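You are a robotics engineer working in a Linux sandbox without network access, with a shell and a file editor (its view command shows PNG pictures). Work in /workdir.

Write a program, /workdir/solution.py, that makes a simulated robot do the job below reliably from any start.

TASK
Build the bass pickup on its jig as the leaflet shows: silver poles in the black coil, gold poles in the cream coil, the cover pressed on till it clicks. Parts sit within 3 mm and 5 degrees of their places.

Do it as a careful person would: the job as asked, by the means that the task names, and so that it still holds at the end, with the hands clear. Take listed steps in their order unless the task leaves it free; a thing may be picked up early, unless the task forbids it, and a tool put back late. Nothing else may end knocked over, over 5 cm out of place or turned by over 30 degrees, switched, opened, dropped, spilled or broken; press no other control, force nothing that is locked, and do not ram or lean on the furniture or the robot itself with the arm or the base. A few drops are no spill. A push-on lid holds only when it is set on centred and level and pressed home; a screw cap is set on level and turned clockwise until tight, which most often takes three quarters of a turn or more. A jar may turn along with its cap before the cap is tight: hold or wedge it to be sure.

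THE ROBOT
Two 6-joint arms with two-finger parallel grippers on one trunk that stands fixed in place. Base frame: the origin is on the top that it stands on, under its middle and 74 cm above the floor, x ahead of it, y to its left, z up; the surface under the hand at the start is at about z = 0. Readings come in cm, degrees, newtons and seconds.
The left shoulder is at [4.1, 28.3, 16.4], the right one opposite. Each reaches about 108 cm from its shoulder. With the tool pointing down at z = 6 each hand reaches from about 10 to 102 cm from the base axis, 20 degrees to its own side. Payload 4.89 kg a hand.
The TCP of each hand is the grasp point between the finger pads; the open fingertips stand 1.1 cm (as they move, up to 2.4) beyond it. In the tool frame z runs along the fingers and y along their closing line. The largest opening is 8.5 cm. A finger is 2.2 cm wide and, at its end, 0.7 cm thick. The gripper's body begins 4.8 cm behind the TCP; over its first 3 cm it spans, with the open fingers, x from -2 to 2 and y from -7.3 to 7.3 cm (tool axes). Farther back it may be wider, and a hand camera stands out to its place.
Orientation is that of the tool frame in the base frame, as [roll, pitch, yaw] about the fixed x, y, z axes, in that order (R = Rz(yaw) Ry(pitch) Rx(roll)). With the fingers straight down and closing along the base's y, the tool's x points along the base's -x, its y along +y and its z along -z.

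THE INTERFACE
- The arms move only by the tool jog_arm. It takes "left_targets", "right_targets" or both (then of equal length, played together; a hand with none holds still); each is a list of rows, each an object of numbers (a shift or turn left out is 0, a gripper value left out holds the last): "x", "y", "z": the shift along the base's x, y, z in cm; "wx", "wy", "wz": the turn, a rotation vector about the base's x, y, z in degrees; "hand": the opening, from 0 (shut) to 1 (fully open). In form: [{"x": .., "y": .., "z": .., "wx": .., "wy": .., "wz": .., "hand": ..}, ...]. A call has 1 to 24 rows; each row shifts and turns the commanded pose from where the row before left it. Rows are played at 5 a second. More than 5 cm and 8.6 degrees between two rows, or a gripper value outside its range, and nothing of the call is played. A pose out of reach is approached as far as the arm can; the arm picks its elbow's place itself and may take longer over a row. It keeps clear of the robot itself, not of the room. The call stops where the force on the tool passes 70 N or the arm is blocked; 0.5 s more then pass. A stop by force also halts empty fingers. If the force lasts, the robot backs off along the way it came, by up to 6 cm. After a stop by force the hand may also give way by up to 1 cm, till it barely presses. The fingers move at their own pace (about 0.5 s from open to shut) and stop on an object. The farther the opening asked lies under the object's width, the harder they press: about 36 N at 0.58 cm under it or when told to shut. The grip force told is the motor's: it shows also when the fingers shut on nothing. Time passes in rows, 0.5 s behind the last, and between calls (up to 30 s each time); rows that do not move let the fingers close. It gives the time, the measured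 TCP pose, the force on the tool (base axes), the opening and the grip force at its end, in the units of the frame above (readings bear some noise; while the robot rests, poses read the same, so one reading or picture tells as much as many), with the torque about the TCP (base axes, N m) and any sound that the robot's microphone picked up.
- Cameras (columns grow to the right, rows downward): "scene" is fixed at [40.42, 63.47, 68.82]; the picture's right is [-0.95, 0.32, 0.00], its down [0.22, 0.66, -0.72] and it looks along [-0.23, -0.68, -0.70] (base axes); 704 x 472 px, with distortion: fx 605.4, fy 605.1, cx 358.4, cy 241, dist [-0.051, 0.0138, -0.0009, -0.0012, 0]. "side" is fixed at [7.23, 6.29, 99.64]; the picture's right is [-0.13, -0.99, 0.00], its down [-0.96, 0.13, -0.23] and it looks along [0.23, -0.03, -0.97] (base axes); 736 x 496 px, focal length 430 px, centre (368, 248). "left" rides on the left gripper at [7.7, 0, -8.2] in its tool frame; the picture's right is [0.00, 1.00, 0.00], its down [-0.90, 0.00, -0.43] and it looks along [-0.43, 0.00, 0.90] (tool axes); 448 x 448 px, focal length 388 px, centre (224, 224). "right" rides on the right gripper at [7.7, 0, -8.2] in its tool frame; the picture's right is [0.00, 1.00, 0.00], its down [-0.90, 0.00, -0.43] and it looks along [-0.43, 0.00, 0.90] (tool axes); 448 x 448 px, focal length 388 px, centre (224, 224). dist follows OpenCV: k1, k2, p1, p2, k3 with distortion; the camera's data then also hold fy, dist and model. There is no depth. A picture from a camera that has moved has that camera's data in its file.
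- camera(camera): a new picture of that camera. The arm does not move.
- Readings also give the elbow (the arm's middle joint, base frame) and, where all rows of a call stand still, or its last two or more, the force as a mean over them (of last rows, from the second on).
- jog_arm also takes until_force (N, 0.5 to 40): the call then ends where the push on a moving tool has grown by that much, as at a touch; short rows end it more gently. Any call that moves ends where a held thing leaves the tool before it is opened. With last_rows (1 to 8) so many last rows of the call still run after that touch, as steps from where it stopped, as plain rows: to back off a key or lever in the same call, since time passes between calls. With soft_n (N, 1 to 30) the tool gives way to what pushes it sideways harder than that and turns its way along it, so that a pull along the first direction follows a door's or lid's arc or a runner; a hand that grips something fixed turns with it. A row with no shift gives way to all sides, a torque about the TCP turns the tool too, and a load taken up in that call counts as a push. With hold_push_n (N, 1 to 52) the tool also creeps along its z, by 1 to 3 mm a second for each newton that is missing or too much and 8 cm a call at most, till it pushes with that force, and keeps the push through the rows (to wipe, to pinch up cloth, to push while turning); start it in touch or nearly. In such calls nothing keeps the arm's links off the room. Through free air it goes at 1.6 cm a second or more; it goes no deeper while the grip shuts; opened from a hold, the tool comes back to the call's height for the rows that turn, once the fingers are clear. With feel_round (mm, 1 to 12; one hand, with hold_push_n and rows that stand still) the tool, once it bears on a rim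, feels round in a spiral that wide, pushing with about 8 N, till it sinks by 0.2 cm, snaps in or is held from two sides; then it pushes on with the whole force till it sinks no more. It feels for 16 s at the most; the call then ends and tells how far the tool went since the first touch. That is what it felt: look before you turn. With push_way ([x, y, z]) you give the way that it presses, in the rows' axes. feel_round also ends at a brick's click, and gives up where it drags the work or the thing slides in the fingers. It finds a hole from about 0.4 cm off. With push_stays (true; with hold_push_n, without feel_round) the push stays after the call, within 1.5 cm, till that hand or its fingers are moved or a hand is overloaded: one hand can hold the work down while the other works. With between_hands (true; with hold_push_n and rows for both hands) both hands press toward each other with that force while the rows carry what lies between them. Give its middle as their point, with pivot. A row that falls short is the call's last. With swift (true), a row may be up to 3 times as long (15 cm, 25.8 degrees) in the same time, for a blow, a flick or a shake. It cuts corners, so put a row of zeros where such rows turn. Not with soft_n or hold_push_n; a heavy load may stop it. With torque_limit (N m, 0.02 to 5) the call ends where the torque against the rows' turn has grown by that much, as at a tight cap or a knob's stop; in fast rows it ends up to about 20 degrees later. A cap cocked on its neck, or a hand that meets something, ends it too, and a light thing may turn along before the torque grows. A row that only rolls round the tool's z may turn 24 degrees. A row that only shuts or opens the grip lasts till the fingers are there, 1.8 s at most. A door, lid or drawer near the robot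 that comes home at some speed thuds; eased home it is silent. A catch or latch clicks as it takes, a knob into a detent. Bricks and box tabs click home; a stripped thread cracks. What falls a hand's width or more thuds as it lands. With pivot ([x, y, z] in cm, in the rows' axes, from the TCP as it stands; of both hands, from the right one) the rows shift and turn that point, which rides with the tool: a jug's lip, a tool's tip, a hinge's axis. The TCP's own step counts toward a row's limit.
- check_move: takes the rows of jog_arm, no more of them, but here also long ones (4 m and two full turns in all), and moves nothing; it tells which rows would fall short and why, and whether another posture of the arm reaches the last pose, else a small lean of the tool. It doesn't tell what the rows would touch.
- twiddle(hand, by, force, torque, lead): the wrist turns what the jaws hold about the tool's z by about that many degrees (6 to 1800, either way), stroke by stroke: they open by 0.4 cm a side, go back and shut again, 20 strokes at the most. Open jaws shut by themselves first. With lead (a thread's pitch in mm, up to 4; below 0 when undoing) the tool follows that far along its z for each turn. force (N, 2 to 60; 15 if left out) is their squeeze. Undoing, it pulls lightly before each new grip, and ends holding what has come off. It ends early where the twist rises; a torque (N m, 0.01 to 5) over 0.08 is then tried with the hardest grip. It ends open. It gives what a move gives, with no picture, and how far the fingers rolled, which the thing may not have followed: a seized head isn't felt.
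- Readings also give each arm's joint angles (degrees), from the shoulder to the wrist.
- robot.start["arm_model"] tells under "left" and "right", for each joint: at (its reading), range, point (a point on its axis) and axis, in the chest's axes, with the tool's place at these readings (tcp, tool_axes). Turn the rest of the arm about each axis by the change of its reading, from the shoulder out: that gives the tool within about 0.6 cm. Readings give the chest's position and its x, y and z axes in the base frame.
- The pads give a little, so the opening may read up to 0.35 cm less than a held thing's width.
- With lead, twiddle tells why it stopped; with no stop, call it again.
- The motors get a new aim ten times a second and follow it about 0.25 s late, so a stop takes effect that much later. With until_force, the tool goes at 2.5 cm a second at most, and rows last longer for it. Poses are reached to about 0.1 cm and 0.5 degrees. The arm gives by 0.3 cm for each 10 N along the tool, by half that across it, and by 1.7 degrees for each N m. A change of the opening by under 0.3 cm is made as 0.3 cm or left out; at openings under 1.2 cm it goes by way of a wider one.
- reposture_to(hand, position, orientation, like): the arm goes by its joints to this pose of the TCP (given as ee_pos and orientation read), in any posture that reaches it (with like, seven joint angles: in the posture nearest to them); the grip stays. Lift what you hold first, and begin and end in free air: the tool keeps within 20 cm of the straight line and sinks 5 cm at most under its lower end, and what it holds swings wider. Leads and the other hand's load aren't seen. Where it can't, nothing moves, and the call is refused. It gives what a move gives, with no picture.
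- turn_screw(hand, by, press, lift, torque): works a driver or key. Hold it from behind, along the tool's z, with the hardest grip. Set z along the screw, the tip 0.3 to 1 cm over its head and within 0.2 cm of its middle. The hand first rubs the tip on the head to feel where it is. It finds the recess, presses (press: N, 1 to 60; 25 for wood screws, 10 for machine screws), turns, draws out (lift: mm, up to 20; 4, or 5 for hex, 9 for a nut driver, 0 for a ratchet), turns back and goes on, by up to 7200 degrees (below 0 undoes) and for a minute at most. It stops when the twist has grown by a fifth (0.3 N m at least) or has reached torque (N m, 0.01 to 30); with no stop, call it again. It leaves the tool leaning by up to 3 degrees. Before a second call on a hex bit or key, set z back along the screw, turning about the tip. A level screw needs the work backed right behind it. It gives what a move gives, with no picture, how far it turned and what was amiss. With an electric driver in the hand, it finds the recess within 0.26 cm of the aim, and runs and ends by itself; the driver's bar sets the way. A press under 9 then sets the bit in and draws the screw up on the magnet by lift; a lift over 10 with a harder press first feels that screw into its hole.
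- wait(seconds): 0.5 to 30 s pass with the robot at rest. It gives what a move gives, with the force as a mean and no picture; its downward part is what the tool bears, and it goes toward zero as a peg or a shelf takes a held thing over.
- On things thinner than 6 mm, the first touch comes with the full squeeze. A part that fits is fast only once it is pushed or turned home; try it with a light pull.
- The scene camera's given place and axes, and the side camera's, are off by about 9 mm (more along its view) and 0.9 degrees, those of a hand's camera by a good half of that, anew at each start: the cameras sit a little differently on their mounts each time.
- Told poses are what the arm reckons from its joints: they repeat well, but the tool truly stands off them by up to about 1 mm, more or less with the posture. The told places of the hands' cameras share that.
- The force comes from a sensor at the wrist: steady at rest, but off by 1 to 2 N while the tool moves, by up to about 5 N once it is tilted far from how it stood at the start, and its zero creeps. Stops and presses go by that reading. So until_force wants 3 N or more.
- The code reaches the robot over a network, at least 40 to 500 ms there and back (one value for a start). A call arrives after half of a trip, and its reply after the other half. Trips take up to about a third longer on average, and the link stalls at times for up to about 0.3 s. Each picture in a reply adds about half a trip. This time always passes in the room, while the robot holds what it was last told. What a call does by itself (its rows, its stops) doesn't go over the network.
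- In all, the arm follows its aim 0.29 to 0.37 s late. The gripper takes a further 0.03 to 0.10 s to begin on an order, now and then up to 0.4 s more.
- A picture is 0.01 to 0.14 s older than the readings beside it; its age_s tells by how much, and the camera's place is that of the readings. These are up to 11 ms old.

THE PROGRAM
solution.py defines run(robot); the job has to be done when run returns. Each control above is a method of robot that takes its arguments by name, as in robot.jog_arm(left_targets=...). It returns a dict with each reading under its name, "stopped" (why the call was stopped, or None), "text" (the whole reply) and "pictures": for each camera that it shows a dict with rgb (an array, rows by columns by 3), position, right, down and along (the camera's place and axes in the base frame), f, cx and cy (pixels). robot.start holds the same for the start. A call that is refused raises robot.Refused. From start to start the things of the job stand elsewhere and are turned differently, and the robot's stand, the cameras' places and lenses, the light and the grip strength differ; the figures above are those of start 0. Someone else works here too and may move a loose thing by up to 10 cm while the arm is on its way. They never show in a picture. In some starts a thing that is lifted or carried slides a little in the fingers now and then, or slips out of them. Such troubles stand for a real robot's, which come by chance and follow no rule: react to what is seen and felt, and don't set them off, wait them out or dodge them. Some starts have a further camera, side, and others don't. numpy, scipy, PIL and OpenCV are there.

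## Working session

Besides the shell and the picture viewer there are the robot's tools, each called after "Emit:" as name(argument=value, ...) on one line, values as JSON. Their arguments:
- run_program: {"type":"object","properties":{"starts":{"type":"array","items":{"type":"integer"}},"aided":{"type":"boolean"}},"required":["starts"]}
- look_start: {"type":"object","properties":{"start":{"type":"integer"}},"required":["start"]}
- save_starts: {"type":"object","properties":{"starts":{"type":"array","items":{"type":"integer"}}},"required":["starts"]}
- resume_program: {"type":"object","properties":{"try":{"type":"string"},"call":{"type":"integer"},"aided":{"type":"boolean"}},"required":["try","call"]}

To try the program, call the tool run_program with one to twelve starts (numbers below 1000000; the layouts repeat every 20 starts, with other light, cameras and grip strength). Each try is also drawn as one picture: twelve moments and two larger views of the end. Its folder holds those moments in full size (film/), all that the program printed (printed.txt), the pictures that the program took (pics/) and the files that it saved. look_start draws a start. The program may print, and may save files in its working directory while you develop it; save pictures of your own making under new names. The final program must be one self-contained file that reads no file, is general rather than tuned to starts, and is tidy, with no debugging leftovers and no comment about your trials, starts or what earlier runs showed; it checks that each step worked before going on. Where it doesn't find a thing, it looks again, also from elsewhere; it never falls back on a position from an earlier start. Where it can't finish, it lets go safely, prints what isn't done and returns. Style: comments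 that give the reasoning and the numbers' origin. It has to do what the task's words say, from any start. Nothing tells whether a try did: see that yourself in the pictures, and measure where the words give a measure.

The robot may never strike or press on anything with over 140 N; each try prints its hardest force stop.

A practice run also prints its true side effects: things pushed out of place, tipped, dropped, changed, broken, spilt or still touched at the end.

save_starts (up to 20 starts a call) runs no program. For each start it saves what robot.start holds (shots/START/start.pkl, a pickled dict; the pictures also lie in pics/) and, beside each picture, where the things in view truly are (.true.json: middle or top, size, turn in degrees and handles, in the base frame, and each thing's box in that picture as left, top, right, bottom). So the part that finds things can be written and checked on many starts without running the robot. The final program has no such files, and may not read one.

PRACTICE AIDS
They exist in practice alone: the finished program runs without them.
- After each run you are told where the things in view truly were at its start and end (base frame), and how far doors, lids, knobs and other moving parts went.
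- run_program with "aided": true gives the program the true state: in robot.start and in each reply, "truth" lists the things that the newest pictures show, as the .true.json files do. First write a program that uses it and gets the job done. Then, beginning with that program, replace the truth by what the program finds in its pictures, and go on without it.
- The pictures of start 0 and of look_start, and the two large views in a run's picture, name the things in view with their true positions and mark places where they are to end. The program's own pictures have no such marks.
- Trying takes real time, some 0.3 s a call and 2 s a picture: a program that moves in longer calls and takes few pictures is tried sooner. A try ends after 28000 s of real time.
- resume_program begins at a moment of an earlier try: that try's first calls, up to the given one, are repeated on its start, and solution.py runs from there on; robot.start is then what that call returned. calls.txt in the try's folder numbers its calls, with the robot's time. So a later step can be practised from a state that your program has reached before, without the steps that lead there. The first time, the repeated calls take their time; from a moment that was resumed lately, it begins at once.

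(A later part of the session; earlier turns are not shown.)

Emit:
run_program(starts=[11,12,13,16,18,9,7,4,5,0,1,2], aided=true)

```text
start 11: the program ran to its end; ended at 1684 s after 1341 calls; force stops 0; side effects: none; picture: runs/013_start11/film.png
truly, at the start (base frame, cm): base plate middle [28.9, 21.4, 0.8], turned -44.0 degrees; bar magnet middle [32.1, 13.5, 1.3], turned -90.0 degrees; black coil middle [43.1, 25.4, 0.7], turned -56.0 degrees; silver pole piece middle [18.8, -17.1, 1.1], turned 87.0 degrees; silver pole piece middle [38.6, -1.5, 1.1], turned -64.0 degrees; silver pole piece middle [41.3, -5.3, 1.1], turned -12.0 degrees; silver pole piece middle [42.9, -2.4, 1.1], turned 17.0 degrees; cream coil middle [42.0, -13.1, 0.7], turned 171.0 degrees; gold pole piece middle [10.0, 8.4, 1.1], turned -168.0 degrees; gold pole piece middle [42.9, -19.5, 1.1], turned -2.0 degrees; gold pole piece middle [27.9, -31.0, 1.1], turned 84.0 degrees; gold pole piece middle [22.2, -21.4, 1.1], turned 82.0 degrees; bass cover middle [15.7, -7.7, 1.1], turned 159.0 degrees; leaflet middle [61.4, -9.3, 13.3], turned -95.0 degrees; magnet rest middle [32.1, 13.5, 0.5], turned -90.0 degrees; switch tip middle [39.3, 36.5, 1.6], turned -90.0 degrees
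truly, at the end (base frame, cm): base plate middle [29.8, -2.0, 3.2], turned -90.0 degrees; bar magnet middle [29.9, -1.9, 2.9], turned -90.0 degrees; black coil middle [28.6, -1.9, 3.9], turned -90.0 degrees; silver pole piece middle [28.6, 0.9, 3.7], turned 136.0 degrees; silver pole piece middle [28.7, -1.0, 3.7], turned -8.0 degrees; silver pole piece middle [28.6, -4.8, 3.7], turned 47.0 degrees; silver pole piece middle [28.6, -2.9, 3.7], turned 75.0 degrees; cream coil middle [31.1, -2.0, 3.9], turned -90.0 degrees; gold pole piece middle [13.0, -1.8, 0.5], turned 34.0 degrees; gold pole piece middle [31.1, -2.9, 3.7], turned 73.0 degrees; gold pole piece middle [31.1, -1.0, 3.7], turned 146.0 degrees; gold pole piece middle [31.1, -4.8, 3.7], turned 159.0 degrees; bass cover middle [15.7, -7.7, 1.1], turned 159.0 degrees; control knob middle [47.8, 45.3, 1.0], turned -90.0 degrees; pickup cover middle [39.3, 45.3, 0.9], turned -86.0 degrees; switch tip middle [39.3, 36.5, 1.6], turned -90.0 degrees
Setback: the gold pole slipped out.
Setback: the fingers missed the gold pole.
Setback: the silver pole isn't where it was.
Setback: the silver pole isn't where it was.
Setback: the silver pole isn't where it was.
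Stopped: the gold pole couldn't be put in place. Not done: gold pole, cover.
pictures 154 cpu 262

start 12: the program ran to its end; ended at 631 s after 366 calls; force stops 0; side effects: none; picture: runs/013_start12/film.png
truly, at the start (base frame, cm): base plate middle [34.4, 29.1, 1.9], turned -122.0 degrees; bar magnet middle [31.7, 27.0, 1.3], turned -94.0 degrees; black coil middle [22.6, 31.6, 0.7], turned 12.0 degrees; silver pole piece middle [17.8, 23.7, 1.1], turned 12.0 degrees; silver pole piece middle [6.8, 7.6, 1.1], turned -18.0 degrees; silver pole piece middle [13.1, -2.7, 1.1], turned 173.0 degrees; silver pole piece middle [17.0, 1.3, 1.1], turned 100.0 degrees; cream coil middle [34.0, 0.7, 0.7], turned 70.0 degrees; gold pole piece middle [38.4, 18.4, 1.1], turned -55.0 degrees; gold pole piece middle [33.9, -10.4, 1.1], turned -145.0 degrees; gold pole piece middle [37.0, -13.8, 1.1], turned 87.0 degrees; gold pole piece middle [17.1, -1.6, 1.1], turned 46.0 degrees; bass cover middle [0.5, -11.2, 1.1], turned 3.0 degrees; control knob middle [42.8, 55.3, 1.0], turned -90.0 degrees; switch tip middle [34.3, 46.5, 1.6], turned -90.0 degrees; leaflet middle [54.7, 13.9, 13.3], turned -98.0 degrees
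truly, at the end (base frame, cm): base plate middle [24.8, 8.0, 3.2], turned 90.0 degrees; bar magnet middle [24.8, 8.0, 2.9], turned 91.0 degrees; black coil middle [23.5, 8.1, 3.9], turned -90.0 degrees; silver pole piece middle [23.6, 7.1, 3.7], turned -67.0 degrees; silver pole piece middle [23.6, 10.9, 3.7], turned -37.0 degrees; silver pole piece middle [23.6, 9.0, 3.7], turned -133.0 degrees; silver pole piece middle [23.6, 5.2, 3.7], turned 71.0 degrees; cream coil middle [25.9, 8.1, 3.9], turned 90.0 degrees; gold pole piece middle [26.0, 10.9, 3.7], turned -131.0 degrees; gold pole piece middle [25.9, 5.2, 3.7], turned -83.0 degrees; gold pole piece middle [25.9, 9.0, 3.7], turned 144.0 degrees; gold pole piece middle [25.9, 7.1, 3.7], turned 75.0 degrees; bass cover middle [24.8, 8.0, 3.7], turned 91.0 degrees; switch tip middle [34.3, 46.5, 1.6], turned -90.0 degrees; control knob middle [42.8, 55.3, 1.0], turned -90.0 degrees; knurled nut middle [30.3, 46.5, 1.8], turned -90.0 degrees
The pickup is built and its cover has clicked.
pictures 81 cpu 59

start 13: the program ran to its end; ended at 538 s after 347 calls; force stops 0; side effects: none; picture: runs/013_start13/film.png
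truly, at the start (base frame, cm): base plate middle [42.4, 8.3, 2.1], turned -115.0 degrees; bar magnet middle [33.3, 17.1, 1.3], turned -76.0 degrees; black coil middle [38.5, 28.9, 0.7], turned 85.0 degrees; silver pole piece middle [33.5, -8.1, 1.1], turned 167.0 degrees; silver pole piece middle [42.0, -15.0, 1.1], turned -86.0 degrees; silver pole piece middle [48.2, -16.1, 1.1], turned 89.0 degrees; silver pole piece middle [39.9, -2.4, 1.1], turned 132.0 degrees; cream coil middle [40.9, 5.2, 0.7], turned -99.0 degrees; gold pole piece middle [19.9, 1.3, 1.1], turned 138.0 degrees; gold pole piece middle [20.4, -9.8, 1.1], turned -27.0 degrees; gold pole piece middle [22.7, 15.6, 1.1], turned 57.0 degrees; gold pole piece middle [43.3, -5.7, 1.1], turned -48.0 degrees; bass cover middle [36.3, -16.2, 1.1], turned -87.0 degrees; leaflet middle [61.5, -5.8, 13.3], turned -93.0 degrees; switch tip middle [39.3, 41.5, 1.6], turned -90.0 degrees; magnet rest middle [33.3, 17.1, 0.5], turned -76.0 degrees
truly, at the end (base frame, cm): base plate middle [29.8, 3.0, 3.2], turned -90.0 degrees; bar magnet middle [29.8, 2.9, 2.9], turned -89.0 degrees; black coil middle [28.5, 2.9, 3.9], turned -90.0 degrees; silver pole piece middle [28.6, 2.0, 3.7], turned -115.0 degrees; silver pole piece middle [28.5, 0.1, 3.7], turned -12.0 degrees; silver pole piece middle [40.4, -8.1, 0.5], turned 46.0 degrees; silver pole piece middle [28.6, 3.9, 3.7], turned -167.0 degrees; cream coil middle [31.0, 2.9, 3.9], turned -90.0 degrees; gold pole piece middle [19.9, 1.3, 1.1], turned 138.0 degrees; gold pole piece middle [20.4, -9.8, 1.1], turned -27.0 degrees; gold pole piece middle [22.7, 15.6, 1.1], turned 57.0 degrees; gold pole piece middle [43.3, -5.7, 1.1], turned -48.0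 degrees; bass cover middle [36.3, -16.2, 1.1], turned -87.0 degrees; switch tip middle [39.3, 41.5, 1.6], turned -90.0 degrees; control knob middle [47.8, 50.3, 1.0], turned -90.0 degrees; knurled nut middle [35.3, 41.5, 1.8], turned -90.0 degrees
Setback: the silver pole slipped out.
Stopped: no silver pole was found that can be taken. Not done: silver pole, gold pole, cover.
pictures 84 cpu 99

start 16: the program ran to its end; ended at 563 s after 381 calls; force stops 0; side effects: none; picture: runs/013_start16/film.png
truly, at the start (base frame, cm): base plate middle [37.3, 4.9, 1.8], turned 125.0 degrees; bar magnet middle [31.9, 29.4, 1.3], turned -98.0 degrees; black coil middle [41.5, 26.3, 0.7], turned -96.0 degrees; silver pole piece middle [36.8, 18.6, 1.1], turned -33.0 degrees; silver pole piece middle [16.3, -10.3, 1.1], turned 19.0 degrees; silver pole piece middle [20.7, 3.0, 1.1], turned -180.0 degrees; silver pole piece middle [13.2, 1.2, 1.1], turned 49.0 degrees; cream coil middle [42.2, -1.8, 0.7], turned -179.0 degrees; gold pole piece middle [42.3, -8.7, 1.1], turned 137.0 degrees; gold pole piece middle [32.2, 20.4, 1.1], turned -26.0 degrees; gold pole piece middle [15.7, 14.7, 1.1], turned -71.0 degrees; gold pole piece middle [21.0, -0.9, 1.1], turned 170.0 degrees; bass cover middle [39.7, -17.1, 1.1], turned -70.0 degrees; leaflet middle [59.5, 2.0, 13.3], turned -89.0 degrees; control knob middle [47.8, 55.3, 1.0], turned -90.0 degrees; switch tip middle [39.3, 46.5, 1.6], turned -90.0 degrees
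truly, at the end (base frame, cm): base plate middle [29.8, 8.0, 3.2], turned 90.0 degrees; bar magnet middle [29.8, 8.0, 2.9], turned 90.0 degrees; black coil middle [28.6, 8.0, 3.9], turned 90.0 degrees; silver pole piece middle [28.6, 5.1, 3.7], turned -106.0 degrees; silver pole piece middle [28.6, 10.8, 3.7], turned 65.0 degrees; silver pole piece middle [28.6, 7.0, 3.7], turned 137.0 degrees; silver pole piece middle [28.6, 8.9, 3.7], turned 95.0 degrees; cream coil middle [30.9, 8.0, 3.9], turned -90.0 degrees; gold pole piece middle [31.0, 9.0, 3.7], turned -164.0 degrees; gold pole piece middle [31.0, 7.1, 3.7], turned -101.0 degrees; gold pole piece middle [30.9, 10.9, 3.7], turned -113.0 degrees; gold pole piece middle [31.0, 5.1, 3.7], turned -141.0 degrees; bass cover middle [29.8, 8.0, 3.7], turned 91.0 degrees; switch tip middle [39.3, 46.5, 1.6], turned -90.0 degrees; knurled nut middle [35.3, 46.5, 1.8], turned -90.0 degrees; control knob middle [47.8, 55.3, 1.0], turned -90.0 degrees
The pickup is built and its cover has clicked.
pictures 81 cpu 58

start 18: the program ran to its end; ended at 1957 s after 1273 calls; force stops 0; side effects: none; picture: runs/013_start18/film.png
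truly, at the start (base frame, cm): base plate middle [32.7, 24.0, 0.8], turned 12.0 degrees; bar magnet middle [23.5, 15.9, 1.3], turned -98.0 degrees; black coil middle [2.0, 16.8, 0.7], turned 53.0 degrees; silver pole piece middle [7.9, -1.1, 1.1], turned 59.0 degrees; silver pole piece middle [27.8, -0.1, 1.1], turned -7.0 degrees; silver pole piece middle [29.7, -20.6, 1.1], turned 156.0 degrees; silver pole piece middle [35.9, -22.7, 1.1], turned -140.0 degrees; cream coil middle [36.0, 5.6, 0.7], turned 59.0 degrees; gold pole piece middle [-4.6, -12.2, 1.1], turned -104.0 degrees; gold pole piece middle [9.7, -10.5, 1.1], turned -155.0 degrees; gold pole piece middle [26.9, 8.0, 1.1], turned -88.0 degrees; bass cover middle [29.0, -9.9, 1.1], turned 82.0 degrees; leaflet middle [52.1, 1.7, 13.3], turned -87.0 degrees; magnet rest middle [23.5, 15.9, 0.5], turned -98.0 degrees; switch tip middle [29.3, 41.5, 1.6], turned -90.0 degrees; pole rack middle [18.3, -14.5, 0.7], turned -90.0 degrees
truly, at the end (base frame, cm): base plate middle [19.8, 3.0, 3.2], turned -90.0 degrees; bar magnet middle [19.8, 3.0, 2.9], turned -91.0 degrees; black coil middle [18.6, 3.0, 3.9], turned 90.0 degrees; silver pole piece middle [27.3, -1.3, 0.5], turned 58.0 degrees; silver pole piece middle [18.6, 4.0, 3.7], turned -70.0 degrees; cream coil middle [21.0, 3.0, 3.9], turned 90.0 degrees; gold pole piece middle [18.6, 5.9, 3.7], turned -15.0 degrees; bass cover middle [29.0, -9.9, 1.1], turned 82.0 degrees; control knob middle [37.8, 50.3, 1.0], turned -90.0 degrees; control knob middle [37.8, 55.9, 1.0], turned -90.0 degrees; switch tip middle [29.3, 41.5, 1.6], turned -90.0 degrees; pickup cover middle [29.3, 50.3, 0.9], turned -86.0 degrees; control knob middle [37.8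, 61.5, 1.0], turned -90.0 degrees; knurled nut middle [25.3, 41.5, 1.8], turned -90.0 degrees; pickup cover middle [29.3, 55.9, 0.9], turned -89.0 degrees; peg board middle [23.3, 41.5, 1.0], turned -90.0 degrees
Setback: the silver pole slipped out.
Setback: the silver pole isn't where it was.
Setback: the silver pole isn't where it was.
Setback: the gold pole isn't where it was.
Setback: the silver pole isn't where it was.
Setback: the gold pole isn't where it was.
Stopped: the gold pole couldn't be put in place. Not done: gold pole, cover.
pictures 213 cpu 338

start 9: the program ran to its end; ended at 650 s after 373 calls; force stops 0; side effects: none; picture: runs/013_start9/film.png
truly, at the start (base frame, cm): base plate middle [35.6, 21.6, 1.5], turned -91.0 degrees; bar magnet middle [31.9, 13.9, 1.3], turned -94.0 degrees; black coil middle [40.3, 8.9, 0.7], turned 70.0 degrees; silver pole piece middle [37.5, -20.7, 1.1], turned -137.0 degrees; silver pole piece middle [25.1, 4.9, 1.1], turned 0.0 degrees; silver pole piece middle [31.9, -33.8, 1.1], turned 64.0 degrees; silver pole piece middle [35.1, -28.4, 1.1], turned 159.0 degrees; cream coil middle [44.0, -10.7, 0.7], turned 156.0 degrees; gold pole piece middle [16.0, -28.0, 1.1], turned 110.0 degrees; gold pole piece middle [19.6, -9.5, 1.1], turned -139.0 degrees; gold pole piece middle [44.8, -24.5, 1.1], turned 89.0 degrees; gold pole piece middle [21.8, 4.2, 1.1], turned -117.0 degrees; bass cover middle [13.1, -5.1, 1.1], turned 69.0 degrees; leaflet middle [62.8, -1.4, 13.3], turned -88.0 degrees; magnet rest middle [31.9, 13.9, 0.5], turned -94.0 degrees; plate rest middle [26.8, 14.5, 0.7], turned -90.0 degrees
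truly, at the end (base frame, cm): base plate middle [29.8, -2.0, 3.2], turned -90.0 degrees; bar magnet middle [29.8, -2.0, 2.9], turned -90.0 degrees; black coil middle [28.6, -2.1, 3.9], turned 90.0 degrees; silver pole piece middle [28.6, -3.0, 3.7], turned -64.0 degrees; silver pole piece middle [28.6, -4.9, 3.7], turned -59.0 degrees; silver pole piece middle [28.6, 0.8, 3.7], turned 169.0 degrees; silver pole piece middle [28.6, -1.1, 3.7], turned -107.0 degrees; cream coil middle [31.0, -2.0, 3.9], turned -90.0 degrees; gold pole piece middle [30.9, 0.8, 3.7], turned -98.0 degrees; gold pole piece middle [30.9, -3.0, 3.7], turned 179.0 degrees; gold pole piece middle [31.0, -4.9, 3.7], turned -165.0 degrees; bass cover middle [29.8, -2.0, 3.7], turned 90.0 degrees; control knob middle [47.8, 45.3, 1.0], turned -90.0 degrees; control knob middle [47.8, 50.9, 1.0], turned -90.0 degrees; pickup cover middle [39.3, 45.3, 0.9], turned -86.0 degrees; pickup cover middle [39.3, 50.9, 0.9], turned -89.0 degrees
The pickup is built and its cover has clicked.
pictures 81 cpu 57

start 7: the program ran to its end; ended at 625 s after 363 calls; force stops 0; side effects: none; picture: runs/013_start7/film.png
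truly, at the start (base frame, cm): base plate middle [10.2, 7.2, 0.8], turned -91.0 degrees; bar magnet middle [24.6, 26.7, 1.3], turned -74.0 degrees; black coil middle [35.7, 23.3, 0.7], turned 87.0 degrees; silver pole piece middle [18.2, -26.2, 1.1], turned 30.0 degrees; silver pole piece middle [8.8, -8.2, 1.1], turned 12.0 degrees; silver pole piece middle [3.6, -16.5, 1.1], turned -166.0 degrees; silver pole piece middle [24.6, 18.2, 1.1], turned -35.0 degrees; cream coil middle [32.5, 7.0, 0.7], turned -114.0 degrees; gold pole piece middle [28.9, 17.2, 1.1], turned -158.0 degrees; gold pole piece middle [33.3, 14.5, 1.1], turned -33.0 degrees; gold pole piece middle [8.2, 15.9, 1.1], turned 150.0 degrees; gold pole piece middle [23.5, -23.1, 1.1], turned -13.0 degrees; bass cover middle [31.3, -10.3, 1.1], turned 70.0 degrees; leaflet middle [52.5, 11.0, 13.3], turned -89.0 degrees; pole rack middle [18.3, -9.5, 0.7], turned -90.0 degrees
truly, at the end (base frame, cm): base plate middle [19.8, 8.0, 3.2], turned -90.0 degrees; bar magnet middle [19.8, 7.9, 2.9], turned -90.0 degrees; black coil middle [18.6, 8.0, 3.9], turned 90.0 degrees; silver pole piece middle [18.6, 7.0, 3.7], turned 90.0 degrees; silver pole piece middle [18.6, 10.8, 3.7], turned 25.0 degrees; silver pole piece middle [18.6, 8.9, 3.7], turned -75.0 degrees; silver pole piece middle [18.6, 5.1, 3.7], turned -99.0 degrees; cream coil middle [21.0, 7.9, 3.9], turned -90.0 degrees; gold pole piece middle [21.0, 5.1, 3.7], turned 137.0 degrees; gold pole piece middle [21.0, 7.0, 3.7], turned -96.0 degrees; gold pole piece middle [21.0, 10.8, 3.7], turned 120.0 degrees; gold pole piece middle [21.0, 8.9, 3.7], turned 65.0 degrees; bass cover middle [19.8, 8.0, 3.7], turned 90.0 degrees; control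 knob middle [37.8, 55.3, 1.0], turned -90.0 degrees; switch tip middle [29.3, 46.5, 1.6], turned -90.0 degrees; control knob middle [37.8, 60.9, 1.0], turned -90.0 degrees
The pickup is built and its cover has clicked.
pictures 80 cpu 54

start 4: the program ran to its end; ended at 524 s after 363 calls; force stops 0; side effects: none; picture: runs/013_start4/film.png
truly, at the start (base frame, cm): base plate middle [21.6, 12.4, 2.2], turned -95.0 degrees; bar magnet middle [24.3, 18.7, 1.3], turned -55.0 degrees; black coil middle [36.7, 13.9, 0.7], turned -96.0 degrees; silver pole piece middle [14.0, -3.1, 1.1], turned -94.0 degrees; silver pole piece middle [34.7, -31.6, 1.1], turned 91.0 degrees; silver pole piece middle [38.4, -21.8, 1.1], turned 95.0 degrees; silver pole piece middle [11.4, -12.2, 1.1], turned 146.0 degrees; cream coil middle [17.3, 6.5, 0.7], turned -145.0 degrees; gold pole piece middle [35.8, -25.5, 1.1], turned 65.0 degrees; gold pole piece middle [16.8, 0.8, 1.1], turned -158.0 degrees; gold pole piece middle [16.0, -33.3, 1.1], turned 61.0 degrees; gold pole piece middle [15.2, -10.8, 1.1], turned 16.0 degrees; bass cover middle [40.9, -12.9, 1.1], turned -98.0 degrees; leaflet middle [60.7, -1.7, 13.3], turned -87.0 degrees; switch tip middle [39.3, 36.5, 1.6], turned -90.0 degrees; knurled nut middle [35.3, 36.5, 1.8], turned -90.0 degrees
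truly, at the end (base frame, cm): base plate middle [29.8, -2.0, 3.2], turned -90.0 degrees; bar magnet middle [29.8, -2.0, 2.9], turned -91.0 degrees; black coil middle [28.6, -2.0, 3.9], turned -90.0 degrees; silver pole piece middle [28.6, -1.1, 3.7], turned -48.0 degrees; silver pole piece middle [28.6, 0.8, 3.7], turned -178.0 degrees; silver pole piece middle [28.6, -4.9, 3.7], turned 167.0 degrees; silver pole piece middle [28.6, -3.0, 3.7], turned 172.0 degrees; cream coil middle [31.0, -2.1, 3.9], turned -90.0 degrees; gold pole piece middle [31.0, -4.9, 3.7], turned 158.0 degrees; gold pole piece middle [31.0, 0.8, 3.7], turned 172.0 degrees; gold pole piece middle [31.0, -3.0, 3.7], turned 135.0 degrees; gold pole piece middle [31.0, -1.1, 3.7], turned 61.0 degrees; bass cover middle [29.8, -2.0, 3.7], turned -91.0 degrees; switch tip middle [39.3, 36.5, 1.6], turned -90.0 degrees; knurled nut middle [35.3, 36.5, 1.8], turned -90.0 degrees; knurled nut middle [31.3, 36.5, 1.8], turned -90.0 degrees
The pickup is built and its cover has clicked.
pictures 80 cpu 57

start 5: the program ran to its end; ended at 671 s after 404 calls; force stops 0; side effects: none; picture: runs/013_start5/film.png
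truly, at the start (base frame, cm): base plate middle [35.2, 20.0, 0.8], turned -92.0 degrees; bar magnet middle [28.6, 19.7, 1.3], turned -119.0 degrees; black coil middle [8.3, 20.3, 0.7], turned 2.0 degrees; silver pole piece middle [29.7, -23.5, 1.1], turned 126.0 degrees; silver pole piece middle [30.2, -3.0, 1.1], turned -150.0 degrees; silver pole piece middle [12.0, 1.1, 1.1], turned -118.0 degrees; silver pole piece middle [41.5, 1.8, 1.1], turned 140.0 degrees; cream coil middle [36.2, 3.0, 0.7], turned -68.0 degrees; gold pole piece middle [36.4, 11.5, 1.1], turned 99.0 degrees; gold pole piece middle [38.9, -5.3, 1.1], turned -12.0 degrees; gold pole piece middle [32.8, -5.9, 1.1], turned 156.0 degrees; gold pole piece middle [8.0, -5.1, 1.1], turned 147.0 degrees; bass cover middle [38.3, -23.2, 1.1], turned 127.0 degrees; leaflet middle [56.2, -2.9, 13.3], turned -91.0 degrees; magnet rest middle [28.6, 19.7, 0.5], turned -119.0 degrees
truly, at the end (base frame, cm): base plate middle [24.8, 3.0, 3.2], turned -90.0 degrees; bar magnet middle [24.8, 3.0, 2.9], turned 90.0 degrees; black coil middle [23.6, 3.0, 3.9], turned 90.0 degrees; silver pole piece middle [23.5, 0.1, 3.7], turned -162.0 degrees; silver pole piece middle [23.6, 3.9, 3.7], turned -60.0 degrees; silver pole piece middle [23.5, 5.9, 3.7], turned -173.0 degrees; silver pole piece middle [23.5, 2.1, 3.7], turned 76.0 degrees; cream coil middle [26.0, 3.0, 3.9], turned -90.0 degrees; gold pole piece middle [26.0, 5.9, 3.7], turned 43.0 degrees; gold pole piece middle [26.0, 0.2, 3.7], turned 48.0 degrees; gold pole piece middle [26.0, 2.1, 3.7], turned -139.0 degrees; gold pole piece middle [25.9, 4.0, 3.7], turned -127.0 degrees; bass cover middle [24.8, 3.0, 3.7], turned -90.0 degrees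; knurled nut middle [30.3, 41.5, 1.8], turned -90.0 degrees; knurled nut middle [26.3, 41.5, 1.8], turned -90.0 degrees; peg board middle [28.3, 41.5, 1.0], turned -90.0 degrees
Setback: the gold pole isn't where it was.
The pickup is built and its cover has clicked.
pictures 86 cpu 68

start 0: the program did not end by itself; ended at 34453 s after 26353 calls; force stops 0; side effects: bp pole silver2 is still touched; bp pole silver3 is still touched; picture: runs/013_start0/film.png
truly, at the start (base frame, cm): base plate middle [33.7, 19.0, 1.8], turned 66.0 degrees; bar magnet middle [36.1, 21.3, 1.3], turned -70.0 degrees; black coil middle [8.7, 14.9, 0.7], turned 49.0 degrees; silver pole piece middle [16.4, 2.9, 1.1], turned -62.0 degrees; silver pole piece middle [19.6, 7.0, 1.1], turned -111.0 degrees; silver pole piece middle [15.5, -21.6, 1.1], turned -122.0 degrees; silver pole piece middle [37.3, -2.2, 1.1], turned 87.0 degrees; cream coil middle [37.0, -15.4, 0.7], turned -36.0 degrees; gold pole piece middle [40.8, -24.0, 1.1], turned -154.0 degrees; gold pole piece middle [34.6, 7.8, 1.1], turned -22.0 degrees; gold pole piece middle [43.1, 9.5, 1.1], turned 159.0 degrees; gold pole piece middle [31.6, -7.2, 1.1], turned -95.0 degrees; bass cover middle [7.5, -21.3, 1.1], turned 154.0 degrees; leaflet middle [56.2, 2.3, 13.3], turned -93.0 degrees; magnet rest middle [36.0, 21.2, 0.5], turned -70.0 degrees; knurled nut middle [30.3, 41.5, 1.8], turned -90.0 degrees
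truly, at the end (base frame, cm): base plate middle [24.8, 3.0, 3.2], turned -90.0 degrees; black coil middle [23.5, 2.9, 3.8], turned 90.0 degrees; silver pole piece middle [23.6, 2.6, 5.0], turned -29.0 degrees; silver pole piece middle [23.7, 1.4, 5.5], turned 172.0 degrees; silver pole piece middle [24.6, 3.1, 4.9], turned 0.0 degrees; cream coil middle [26.0, 2.9, 3.8], turned 90.0 degrees; gold pole piece middle [40.8, -24.0, 1.1], turned -154.0 degrees; gold pole piece middle [34.6, 7.8, 1.1], turned -22.0 degrees; gold pole piece middle [43.1, 9.5, 1.1], turned 159.0 degrees; gold pole piece middle [31.6, -7.2, 1.1], turned -95.0 degrees; bass cover middle [7.5, -21.3, 1.1], turned 154.0 degrees; pole rack middle [23.3, -14.5, 0.7], turned -90.0 degrees; plate rest middle [21.8, 19.5, 0.7], turned -90.0 degrees; magnet rest middle [36.0, 21.2, 0.5], turned -70.0 degrees; leaflet middle [56.2, 2.3, 13.3], turned -93.0 degrees; peg board middle [28.3, 41.5, 1.0], turned -90.0 degrees
Setback: the black coil slipped out.

start 1: the program ran to its end; ended at 682 s after 480 calls; force stops 0; side effects: none; picture: runs/013_start1/film.png
truly, at the start (base frame, cm): base plate middle [20.4, 25.6, 0.8], turned -88.0 degrees; bar magnet middle [19.6, 15.2, 1.3], turned -126.0 degrees; black coil middle [44.7, 22.0, 0.7], turned -110.0 degrees; silver pole piece middle [19.7, 9.1, 1.1], turned -145.0 degrees; silver pole piece middle [29.9, 10.6, 1.1], turned 167.0 degrees; silver pole piece middle [21.7, -5.9, 1.1], turned 32.0 degrees; silver pole piece middle [37.1, -1.0, 1.1], turned -46.0 degrees; cream coil middle [43.9, -9.7, 0.7], turned -146.0 degrees; gold pole piece middle [36.1, -8.4, 1.1], turned 45.0 degrees; gold pole piece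 middle [20.7, -25.2, 1.1], turned -122.0 degrees; gold pole piece middle [42.1, -3.1, 1.1], turned -5.0 degrees; gold pole piece middle [39.3, 9.3, 1.1], turned -104.0 degrees; bass cover middle [13.2, -7.2, 1.1], turned -33.0 degrees; leaflet middle [61.1, 0.5, 13.3], turned -90.0 degrees; switch tip middle [39.3, 36.5, 1.6], turned -90.0 degrees; knurled nut middle [35.3, 36.5, 1.8], turned -90.0 degrees
truly, at the end (base frame, cm): base plate middle [29.8, -2.0, 3.2], turned -90.0 degrees; bar magnet middle [29.8, -1.9, 2.9], turned -91.0 degrees; black coil middle [28.7, -2.0, 3.9], turned 90.0 degrees; silver pole piece middle [28.7, 0.9, 3.7], turned 165.0 degrees; silver pole piece middle [28.6, -4.8, 3.7], turned 104.0 degrees; silver pole piece middle [28.6, -2.9, 3.7], turned 77.0 degrees; silver pole piece middle [28.6, -1.0, 3.7], turned 14.0 degrees; cream coil middle [31.0, -2.0, 3.9], turned -90.0 degrees; gold pole piece middle [31.0, -2.9, 3.7], turned 119.0 degrees; gold pole piece middle [31.0, -1.0, 3.7], turned -46.0 degrees; gold pole piece middle [31.0, 0.9, 3.7], turned 53.0 degrees; gold pole piece middle [31.0, -4.8, 3.7], turned -164.0 degrees; bass cover middle [29.8, -2.0, 3.7], turned -90.0 degrees; control knob middle [47.8, 45.3, 1.0], turned -90.0 degrees; switch tip middle [39.3, 36.5, 1.6], turned -90.0 degrees; knurled nut middle [35.3, 36.5, 1.8], turned -90.0 degrees
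The pickup is built and its cover has clicked.
pictures 82 cpu 58

start 2: the program ran to its end; ended at 538 s after 370 calls; force stops 0; side effects: none; picture: runs/013_start2/film.png
truly, at the start (base frame, cm): base plate middle [9.9, 14.6, 0.8], turned 35.0 degrees; bar magnet middle [27.1, 21.0, 1.3], turned -93.0 degrees; black coil middle [31.5, -1.6, 0.7], turned 88.0 degrees; silver pole piece middle [36.1, -9.5, 1.1], turned 130.0 degrees; silver pole piece middle [35.2, -12.5, 1.1], turned -156.0 degrees; silver pole piece middle [32.5, -17.3, 1.1], turned 120.0 degrees; silver pole piece middle [32.3, -21.4, 1.1], turned 67.0 degrees; cream coil middle [12.1, 6.6, 0.7], turned 110.0 degrees; gold pole piece middle [31.5, 8.9, 1.1], turned -49.0 degrees; gold pole piece middle [44.5, 10.6, 1.1], turned -79.0 degrees; gold pole piece middle [30.6, -12.9, 1.1], turned -9.0 degrees; gold pole piece middle [15.1, -3.1, 1.1], turned -9.0 degrees; bass cover middle [38.1, 9.5, 1.1], turned 84.0 degrees; leaflet middle [58.1, 5.5, 13.3], turned -90.0 degrees; pole rack middle [23.3, -14.5, 0.7], turned -90.0 degrees; knurled nut middle [30.3, 41.5, 1.8], turned -90.0 degrees
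truly, at the end (base frame, cm): base plate middle [24.8, 3.0, 3.2], turned -90.0 degrees; bar magnet middle [24.8, 2.9, 2.9], turned -90.0 degrees; black coil middle [23.6, 3.0, 3.9], turned 90.0 degrees; silver pole piece middle [23.6, 5.8, 3.7], turned -168.0 degrees; silver pole piece middle [23.6, 3.9, 3.7], turned -109.0 degrees; silver pole piece middle [23.6, 2.0, 3.7], turned -165.0 degrees; silver pole piece middle [23.6, 0.1, 3.7], turned 139.0 degrees; cream coil middle [26.0, 2.9, 3.9], turned 90.0 degrees; gold pole piece middle [26.0, 0.1, 3.7], turned -127.0 degrees; gold pole piece middle [26.0, 3.9, 3.7], turned -135.0 degrees; gold pole piece middle [26.0, 2.0, 3.7], turned 49.0 degrees; gold pole piece middle [26.0, 5.8, 3.7], turned 19.0 degrees; bass cover middle [24.8, 3.0, 3.7], turned 90.0 degrees; control knob middle [42.8, 50.3, 1.0], turned -90.0 degrees; control knob middle [42.8, 55.9, 1.0], turned -90.0 degrees; pickup cover middle [34.3, 50.3, 0.9], turned -86.0 degrees
The pickup is built and its cover has clicked.
pictures 80 cpu 58
```

```bash
cd /workdir; cd runs/013_start0; tail -40 notes.txt; head -c 0 moves.txt; wc -l moves.txt; grep -n SLIP moves.txt; tail -5 moves.txt
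```

```text
#57 seated? silver pole False 0.0 [0. 0. 0.] [-0.00 0.00 0.00 | 0.0 -0.0 -0.0]
#57 bear 0.53 [-0.2 -1.4  8.2]
#57 plan left silver pole [16.4  2.9  0. ] tilt 0 cost -0.61 lean 0 1.2 True
#58 close silver pole silver pole 1.0 [-0.03 -0.00 0.00 | 0.0 0.0 0.0] [1.46 1.47 1.49]
#59 close silver pole silver pole 1.0 [0.01 0.04 0.00 | 0.0 0.0 0.0] [0.97 0.96 0.95]
#59 gap 0.96 0.95
#60 held 0.96 [-0.00 -0.01 -0.00 | -0.4 -0.0 0.0]
#60 jig 0.94 [-0.01 -0.01 0.00 | 0.0 -0.0 0.1]
#60 base 0.76 [0.09 -0.02 -0.00 | -0.0 0.0 -0.2]
#60 error [0.22 -0.06 2.71 | -0.5 -0.3 0.0]
#60 set 1.37 let go 0.47 [1.  0.4 7.4]
#60 felt 0.89 [-1.1  1.5  7.3] [-0.09 0.18 -1.36 | 0.3 -0.0 0.1]
#61 held 0.46 [0.00 -0.00 0.00 | 0.3 0.0 0.0]
#61 slid 0.96 [0.54 -0.03 -0.06 | -0.2 -20.5 -0.1]
#61 jig 0.93 [0.00 -0.00 0.01 | -0.0 -0.0 -0.1]
#61 base 0.73 [-0.08 -0.07 0.00 | 0.0 0.0 -0.0]
#61 error [0.52 -0.06 2.48 | -0.5 -20.6 -0.1]
#62 held 0.86 [-0.00 0.00 0.00 | 0.1 -0.0 0.0]
#62 slid 0.96 [0.99 -0.07 -1.60 | 0.1 -13.8 -0.2]
#62 jig 0.9 [0.01 -0.00 -0.00 | -0.0 -0.0 0.0]
#62 base 0.9 [0.03 0.00 0.00 | 0.0 -0.0 0.0]
#62 error [1.00 -0.03 1.03 | 0.1 -13.6 -0.3]
#63 held 0.88 [0.00 -0.00 -0.00 | 0.0 0.0 0.0]
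#63 slid 1.0 [-0.00 -0.02 -0.35 | 0.0 0.9 0.0]
#63 jig 0.9 [0.00 0.03 -0.01 | -0.0 -0.0 -0.0]
#63 base 0.9 [-0.00 0.00 0.00 | 0.0 -0.0 -0.1]
#63 error [0.02 0.02 2.25 | -0.0 1.1 -0.0]
#63 set -0.39 let go 0.0 [-1.2  0.4  1.8]
#64 jig 0.95 [-0.04 -0.03 0.01 | -0.0 0.0 -0.1]
#64 base 0.83 [-0.01 -0.01 0.00 | 0.0 0.0 0.2]
#64 seated? silver pole False 0.42 [0.   0.   1.37] [0.00 0.00 1.37 | -0.0 0.0 -0.0]
#64 bear 0.58 [-1.4  1.7  8. ]
#64 plan left silver pole [19.6  6.9  0. ] tilt 0 cost -0.61 lean 0 1.2 True
#65 close silver pole silver pole 1.0 [-0.03 0.01 0.00 | 0.0 -0.0 0.0] [0.87 0.82 0.75]
#66 close silver pole silver pole 1.0 [0.02 -0.00 0.00 | -0.0 0.0 0.0] [0.72 0.67 0.6 ]
#66 gap 0.93 0.95
#67 held 1.0 [0.00 -0.00 0.00 | 0.0 0.0 0.0]
#67 jig 0.97 [0.04 0.01 0.01 | 0.0 -0.0 0.1]
#67 base 0.73 [-0.01 -0.00 -0.00 | -0.0 0.0 -0.2]
#67 error [0.15 0.09 2.76 | 0.0 -0.0 0.2]
26226 moves.txt
59:#34 SLIP [ 8.69 14.85  8.57] 0.0 stopped in row 6 (left hand): the held thing left the tool; the commanded pose is now the measured one None
#67 t34446.2 l 7 {'until_force': 5} at [23.74  1.87  7.84] yaw -90 tw -41/-41 off [ 0.11 -0.08  1.39] [-0.  -0.3  0.2] gap 0.93 F [-2.6 -2.4 -0.3] stopped in row 3 (left hand): the force on the tool changed by as much as was asked; the commanded pose now lies on the row's line, as far along as the tool got []
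#67 t34447.5 l 2 {} at [23.74  1.86  7.82] yaw -90 tw -41/-41 off [ 0.11 -0.09  0.28] [ 0.2 -0.2  0.2] gap 0.93 F [-1.9 -2.2  4.8] None []
#67 t34448.8 l 7 {'until_force': 5} at [23.76  1.86  7.84] yaw -90 tw -41/-41 off [ 0.13 -0.09  1.39] [ 0.2 -0.3  0.2] gap 0.93 F [-2.9 -1.7  0. ] stopped in row 3 (left hand): the force on the tool changed by as much as was asked; the commanded pose now lies on the row's line, as far along as the tool got []
#67 t34450.1 l 2 {} at [23.72  1.86  7.81] yaw -90 tw -41/-41 off [ 0.09 -0.09  0.27] [ 0.2 -0.5  0.2] gap 0.93 F [-1.6 -1.8  5.4] None []
#67 t34451.4 l 7 {'until_force': 5} at [23.74  1.86  7.84] yaw -90 tw -41/-41 off [ 0.11 -0.09  1.39] [ 0.2 -0.3  0.2] gap 0.93 F [-3.2 -2.3  0.7] stopped in row 3 (left hand): the force on the tool changed by as much as was asked; the commanded pose now lies on the row's line, as far along as the tool got []
```

View /workdir/runs/013_start0/film.png

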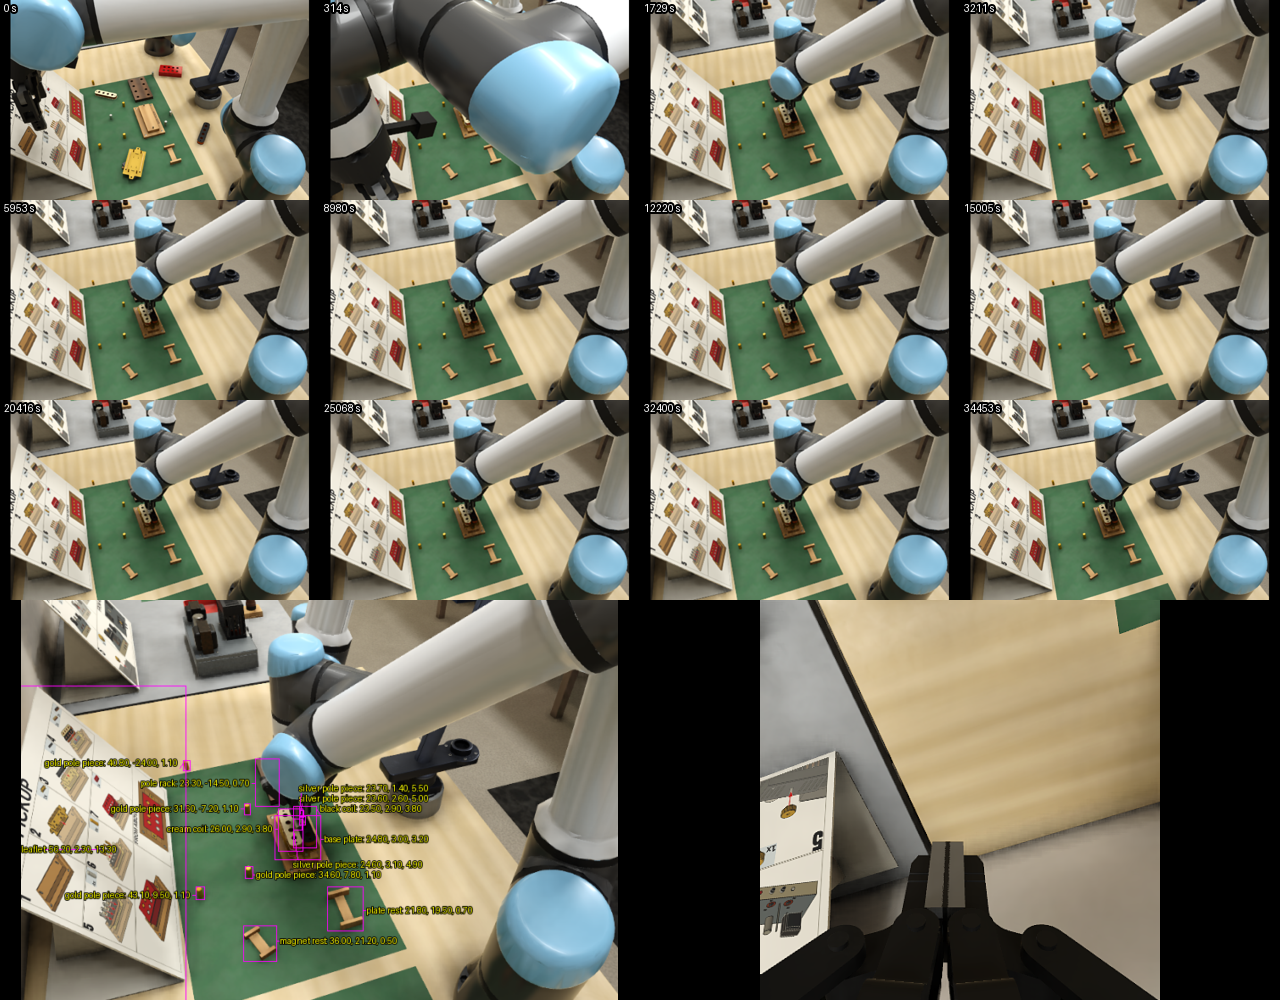

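```bash
cd /workdir/runs/013_start0; head -n -40 notes.txt | cut -c1-260; ls -la | head -20
```

```text
#19 askew plate 0.98 [33.9 19.   1.2] 12
#19 stock [('plate', [33.9, 19.0, 1.2], 12), ('cover', [7.6, -21.3, 0.0], 0), ('rack', [23.3, -14.5, 0.0], 0), ('cream coil', [37.0, -15.4, 0.0], 0), ('black coil', [8.7, 14.8, 0.0], 0), ('plate rest', [21.8, 19.5, 0.0], 0), ('silver pole', [19.6, 6.9, 0.0], 0
#19 ===== plate
#19 plan left plate [33.9 19.   1.2] tilt 12 cost -0.65 lean 12 1.2 True
#20 close plate plate 1.0 [-0.02 0.00 -0.03 | 0.1 0.2 -0.0] [1.3  1.09 0.45]
#21 close plate plate 0.95 [-0.00 -0.00 -0.00 | 0.1 -0.1 0.0] [1.05 0.83 0.29]
#21 gap 4.47 4.5
#22 held 0.93 [0.03 0.00 0.00 | 0.3 -0.3 -0.0]
#22 jig 0.88 [-0.07 0.01 0.04 | 0.0 -0.0 0.0]
#22 error [-0.01 0.01 1.61 | 0.4 -0.6 0.2]
#22 set 0.03 let go 0.0 [-1.4  2.6  9.2]
#23 jig 0.96 [0.01 -0.02 0.03 | -0.0 0.1 0.0]
#24 seated? plate plate 0.9 [0.01 0.04 0.07] [-0.04 0.01 -0.04 | -0.3 0.2 0.0]
#27 stock [('magnet', [36.1, 21.3, 1.0], 0), ('gold pole', [34.6, 7.8, 0.0], 0), ('gold pole', [43.1, 9.5, 0.0], 0)]
#27 ===== magnet
#27 plan left magnet [36.1 21.3  1. ] tilt 0 cost -0.31 lean 0 1.2 True
#28 close magnet magnet 1.0 [0.03 -0.01 -0.00 | 0.0 -0.0 -0.1] [0.51 0.52 0.56]
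#29 close magnet magnet 0.99 [-0.02 0.01 0.00 | -0.0 0.0 0.1] [0.37 0.38 0.4 ]
#29 gap 1.2 1.2
#30 held 0.73 [-0.00 -0.01 0.00 | 0.2 0.0 -0.3]
#30 jig 0.95 [-0.00 -0.00 -0.01 | -0.0 0.0 0.0]
#30 base 0.89 [0.02 0.00 -0.00 | -0.0 0.0 -0.1]
#30 error [-0.01 0.00 0.98 | 0.1 0.0 -0.4]
#30 set -0.01 let go 0.0 [-1.4  1.2  8.1]
#31 jig 0.95 [0.01 0.01 -0.00 | 0.0 0.1 0.0]
#31 base 0.98 [-0.03 -0.01 -0.00 | 0.0 -0.0 0.2]
#32 seated? magnet magnet 0.95 [0.06 0.02 0.09] [-0.02 -0.04 -0.02 | -4.7 0.4 0.3]
#32 ===== black coil
#32 plan left black coil [ 8.7 14.8  0. ] tilt 0 cost -0.64 lean 0 1.2 True
#33 close black coil black coil 0.99 [-0.01 0.03 0.00 | 0.0 -0.0 -0.1] [0.27 0.28 0.29]
#34 close black coil black coil 0.91 [-0.02 -0.01 0.00 | 0.0 0.0 -0.0] [0.23 0.23 0.24]
#34 gap 2.28 2.3
#34 SETBACK the black coil slipped out
#37 stock [('black coil', [8.7, 14.9, 0.0], 0), ('silver pole', [16.4, 2.9, 0.0], 0), ('silver pole', [19.6, 6.9, 0.0], 0)]
#37 plan left black coil [ 8.7 14.9  0. ] tilt 0 cost -0.64 lean 0 1.2 True
#38 close black coil black coil 0.98 [0.03 -0.01 0.00 | -0.0 -0.0 -0.1] [0.26 0.27 0.28]
#39 close black coil black coil 0.91 [0.01 -0.00 0.00 | 0.0 0.0 -0.0] [0.26 0.27 0.27]
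#39 gap 2.31 2.3
#40 held 0.79 [-0.01 -0.00 0.00 | -0.1 0.2 -0.1]
#40 jig 0.95 [0.03 0.01 -0.00 | -0.0 -0.0 0.1]
#40 base 0.85 [0.03 0.00 0.00 | 0.0 -0.0 -0.1]
#40 error [-0.06 -0.00 1.44 | 0.1 0.3 -0.2]
#40 set -0.02 let go 0.0 [-1.6  2.1  8.3]
#41 jig 0.94 [-0.02 0.00 0.01 | 0.0 0.0 -0.1]
#41 base 0.94 [-0.01 0.01 -0.00 | 0.0 -0.0 -0.2]
#42 seated? black coil black coil 0.97 [0.03 0.02 0.16] [-0.02 -0.02 -0.09 | -2.0 0.4 -0.0]
#42 ===== cream coil
#42 plan right cream coil [ 37.  -15.4   0. ] tilt 0 cost -0.65 lean 0 1.2 True
#43 close cream coil cream coil 1.0 [0.02 -0.02 0.00 | 0.0 0.0 -0.0] [1.41 1.33 1.08]
#44 close cream coil cream coil 0.95 [-0.04 -0.01 0.00 | 0.0 0.0 0.1] [1.16 1.09 0.87]
#44 gap 2.28 2.3
#45 held 0.89 [-0.00 -0.01 0.00 | -0.0 0.1 -0.1]
#45 jig 0.91 [0.02 -0.01 -0.02 | -0.0 -0.0 0.0]
#45 base 0.86 [0.05 0.05 0.00 | 0.0 0.0 0.6]
#45 error [0.13 0.08 2.05 | -0.0 -0.0 -1.1]
#45 set -0.08 let go 0.35 [-0.1 -1.9  8.7]
#46 jig 0.92 [-0.02 -0.00 -0.01 | -0.0 -0.0 -0.0]
#46 base 0.82 [0.01 -0.02 -0.00 | -0.0 -0.0 -0.3]
#47 seated? cream coil cream coil 0.87 [0.08 0.02 0.1 ] [-0.00 -0.06 -0.03 | -2.2 -0.4 0.3]
#47 ===== silver pole
#47 plan right silver pole [37.2 -2.2  0. ] tilt 0 cost -0.61 lean 0 1.2 True
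#48 close silver pole silver pole 0.97 [-0.05 0.03 -0.00 | 0.0 -0.0 0.0] [0.94 0.91 0.85]
#49 close silver pole silver pole 0.97 [0.05 0.01 0.00 | -0.0 0.0 -0.0] [0.82 0.78 0.71]
#49 gap 0.96 0.95
#50 held 0.96 [-0.00 -0.01 0.00 | 0.1 0.0 -0.0]
#50 jig 0.96 [0.04 0.04 -0.01 | 0.0 -0.0 0.0]
#50 base 0.88 [0.03 0.02 0.00 | -0.0 -0.0 0.3]
#50 error [-0.11 -0.03 2.63 | 0.0 0.0 -0.6]
#50 set -0.05 let go 0.48 [ 0.2 -1.4  9.2]
#51 jig 0.83 [0.01 0.00 -0.01 | 0.0 -0.0 0.0]
#51 base 0.79 [0.01 -0.01 0.00 | -0.0 -0.0 -0.2]
#51 seated? silver pole silver pole 0.83 [0.   0.   0.02] [0.00 0.00 0.02 | -0.0 0.0 0.0]
#51 ===== silver pole
#51 plan right silver pole [ 15.5 -21.7   0. ] tilt 0 cost -0.66 lean 12 1.2 True
#52 close silver pole silver pole 0.7 [-0.02 0.01 -0.00 | -0.0 0.0 0.0] [0.97 0.98 0.97]
#53 close silver pole silver pole 0.8 [0.02 0.02 0.00 | -0.0 0.0 -0.0] [0.35 0.33 0.29]
#53 gap 0.96 0.95
#54 held 0.7 [-0.01 -0.01 -0.00 | 0.1 -0.0 0.0]
#54 slid 0.87 [0.62 0.03 0.19 | -0.1 -19.5 -0.0]
#54 jig 0.94 [-0.02 -0.03 0.01 | 0.0 0.0 -0.1]
#54 base 0.76 [0.02 0.01 -0.00 | 0.0 0.0 0.2]
#54 error [0.63 -0.02 2.83 | 0.1 -19.7 -0.5]
#55 held 0.65 [0.00 -0.01 0.00 | -0.0 0.0 -0.0]
#55 slid 0.91 [0.37 -0.03 -1.31 | 0.1 -5.9 -0.0]
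#55 jig 0.83 [0.03 -0.01 -0.01 | -0.0 -0.0 0.0]
#55 base 0.72 [-0.04 0.00 -0.00 | 0.0 -0.0 -0.1]
#55 error [0.38 -0.08 1.30 | -0.0 -6.0 -0.0]
#56 held 0.82 [0.00 -0.00 0.00 | 0.0 0.0 0.0]
#56 slid 0.95 [0.00 -0.03 0.34 | 0.0 1.8 -0.0]
#56 jig 0.78 [0.01 0.02 -0.01 | -0.0 0.0 -0.1]
#56 base 0.76 [-0.00 0.01 -0.00 | 0.0 -0.0 0.1]
#56 error [-0.06 -0.10 2.99 | 0.1 1.8 -0.1]
#56 set 0.74 let go 0.16 [-0.8 -0.3 11.3]
#56 felt 0.43 [ 0.  -0.2 10.5] [0.27 0.18 -0.53 | 1.2 0.6 -1.5]
#57 jig 0.95 [-0.05 -0.01 -0.01 | -0.0 -0.0 0.0]
#57 base 0.68 [-0.12 -0.01 -0.00 | -0.0 -0.0 0.0]
total 7812
drwxr-xr-x  4 agent agent    4096 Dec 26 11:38 .
drwxr-xr-x 54 agent agent    4096 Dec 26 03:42 ..
-rw-r--r--  1 agent agent  613098 Jan  1  1970 calls.txt
drwxr-xr-x  2 agent agent    4096 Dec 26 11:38 film
-rw-r--r--  1 agent agent 1390904 Jan  1  1970 film.png
-rw-r--r--  1 agent agent 5879027 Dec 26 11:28 moves.txt
-rw-r--r--  1 agent agent    7772 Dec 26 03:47 notes.txt
drwxr-xr-x  2 agent agent    4096 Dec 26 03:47 pics
-rw-r--r--  1 agent agent      37 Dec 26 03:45 printed.txt
-rw-r--r--  1 agent agent   75934 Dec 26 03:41 solution.py
```

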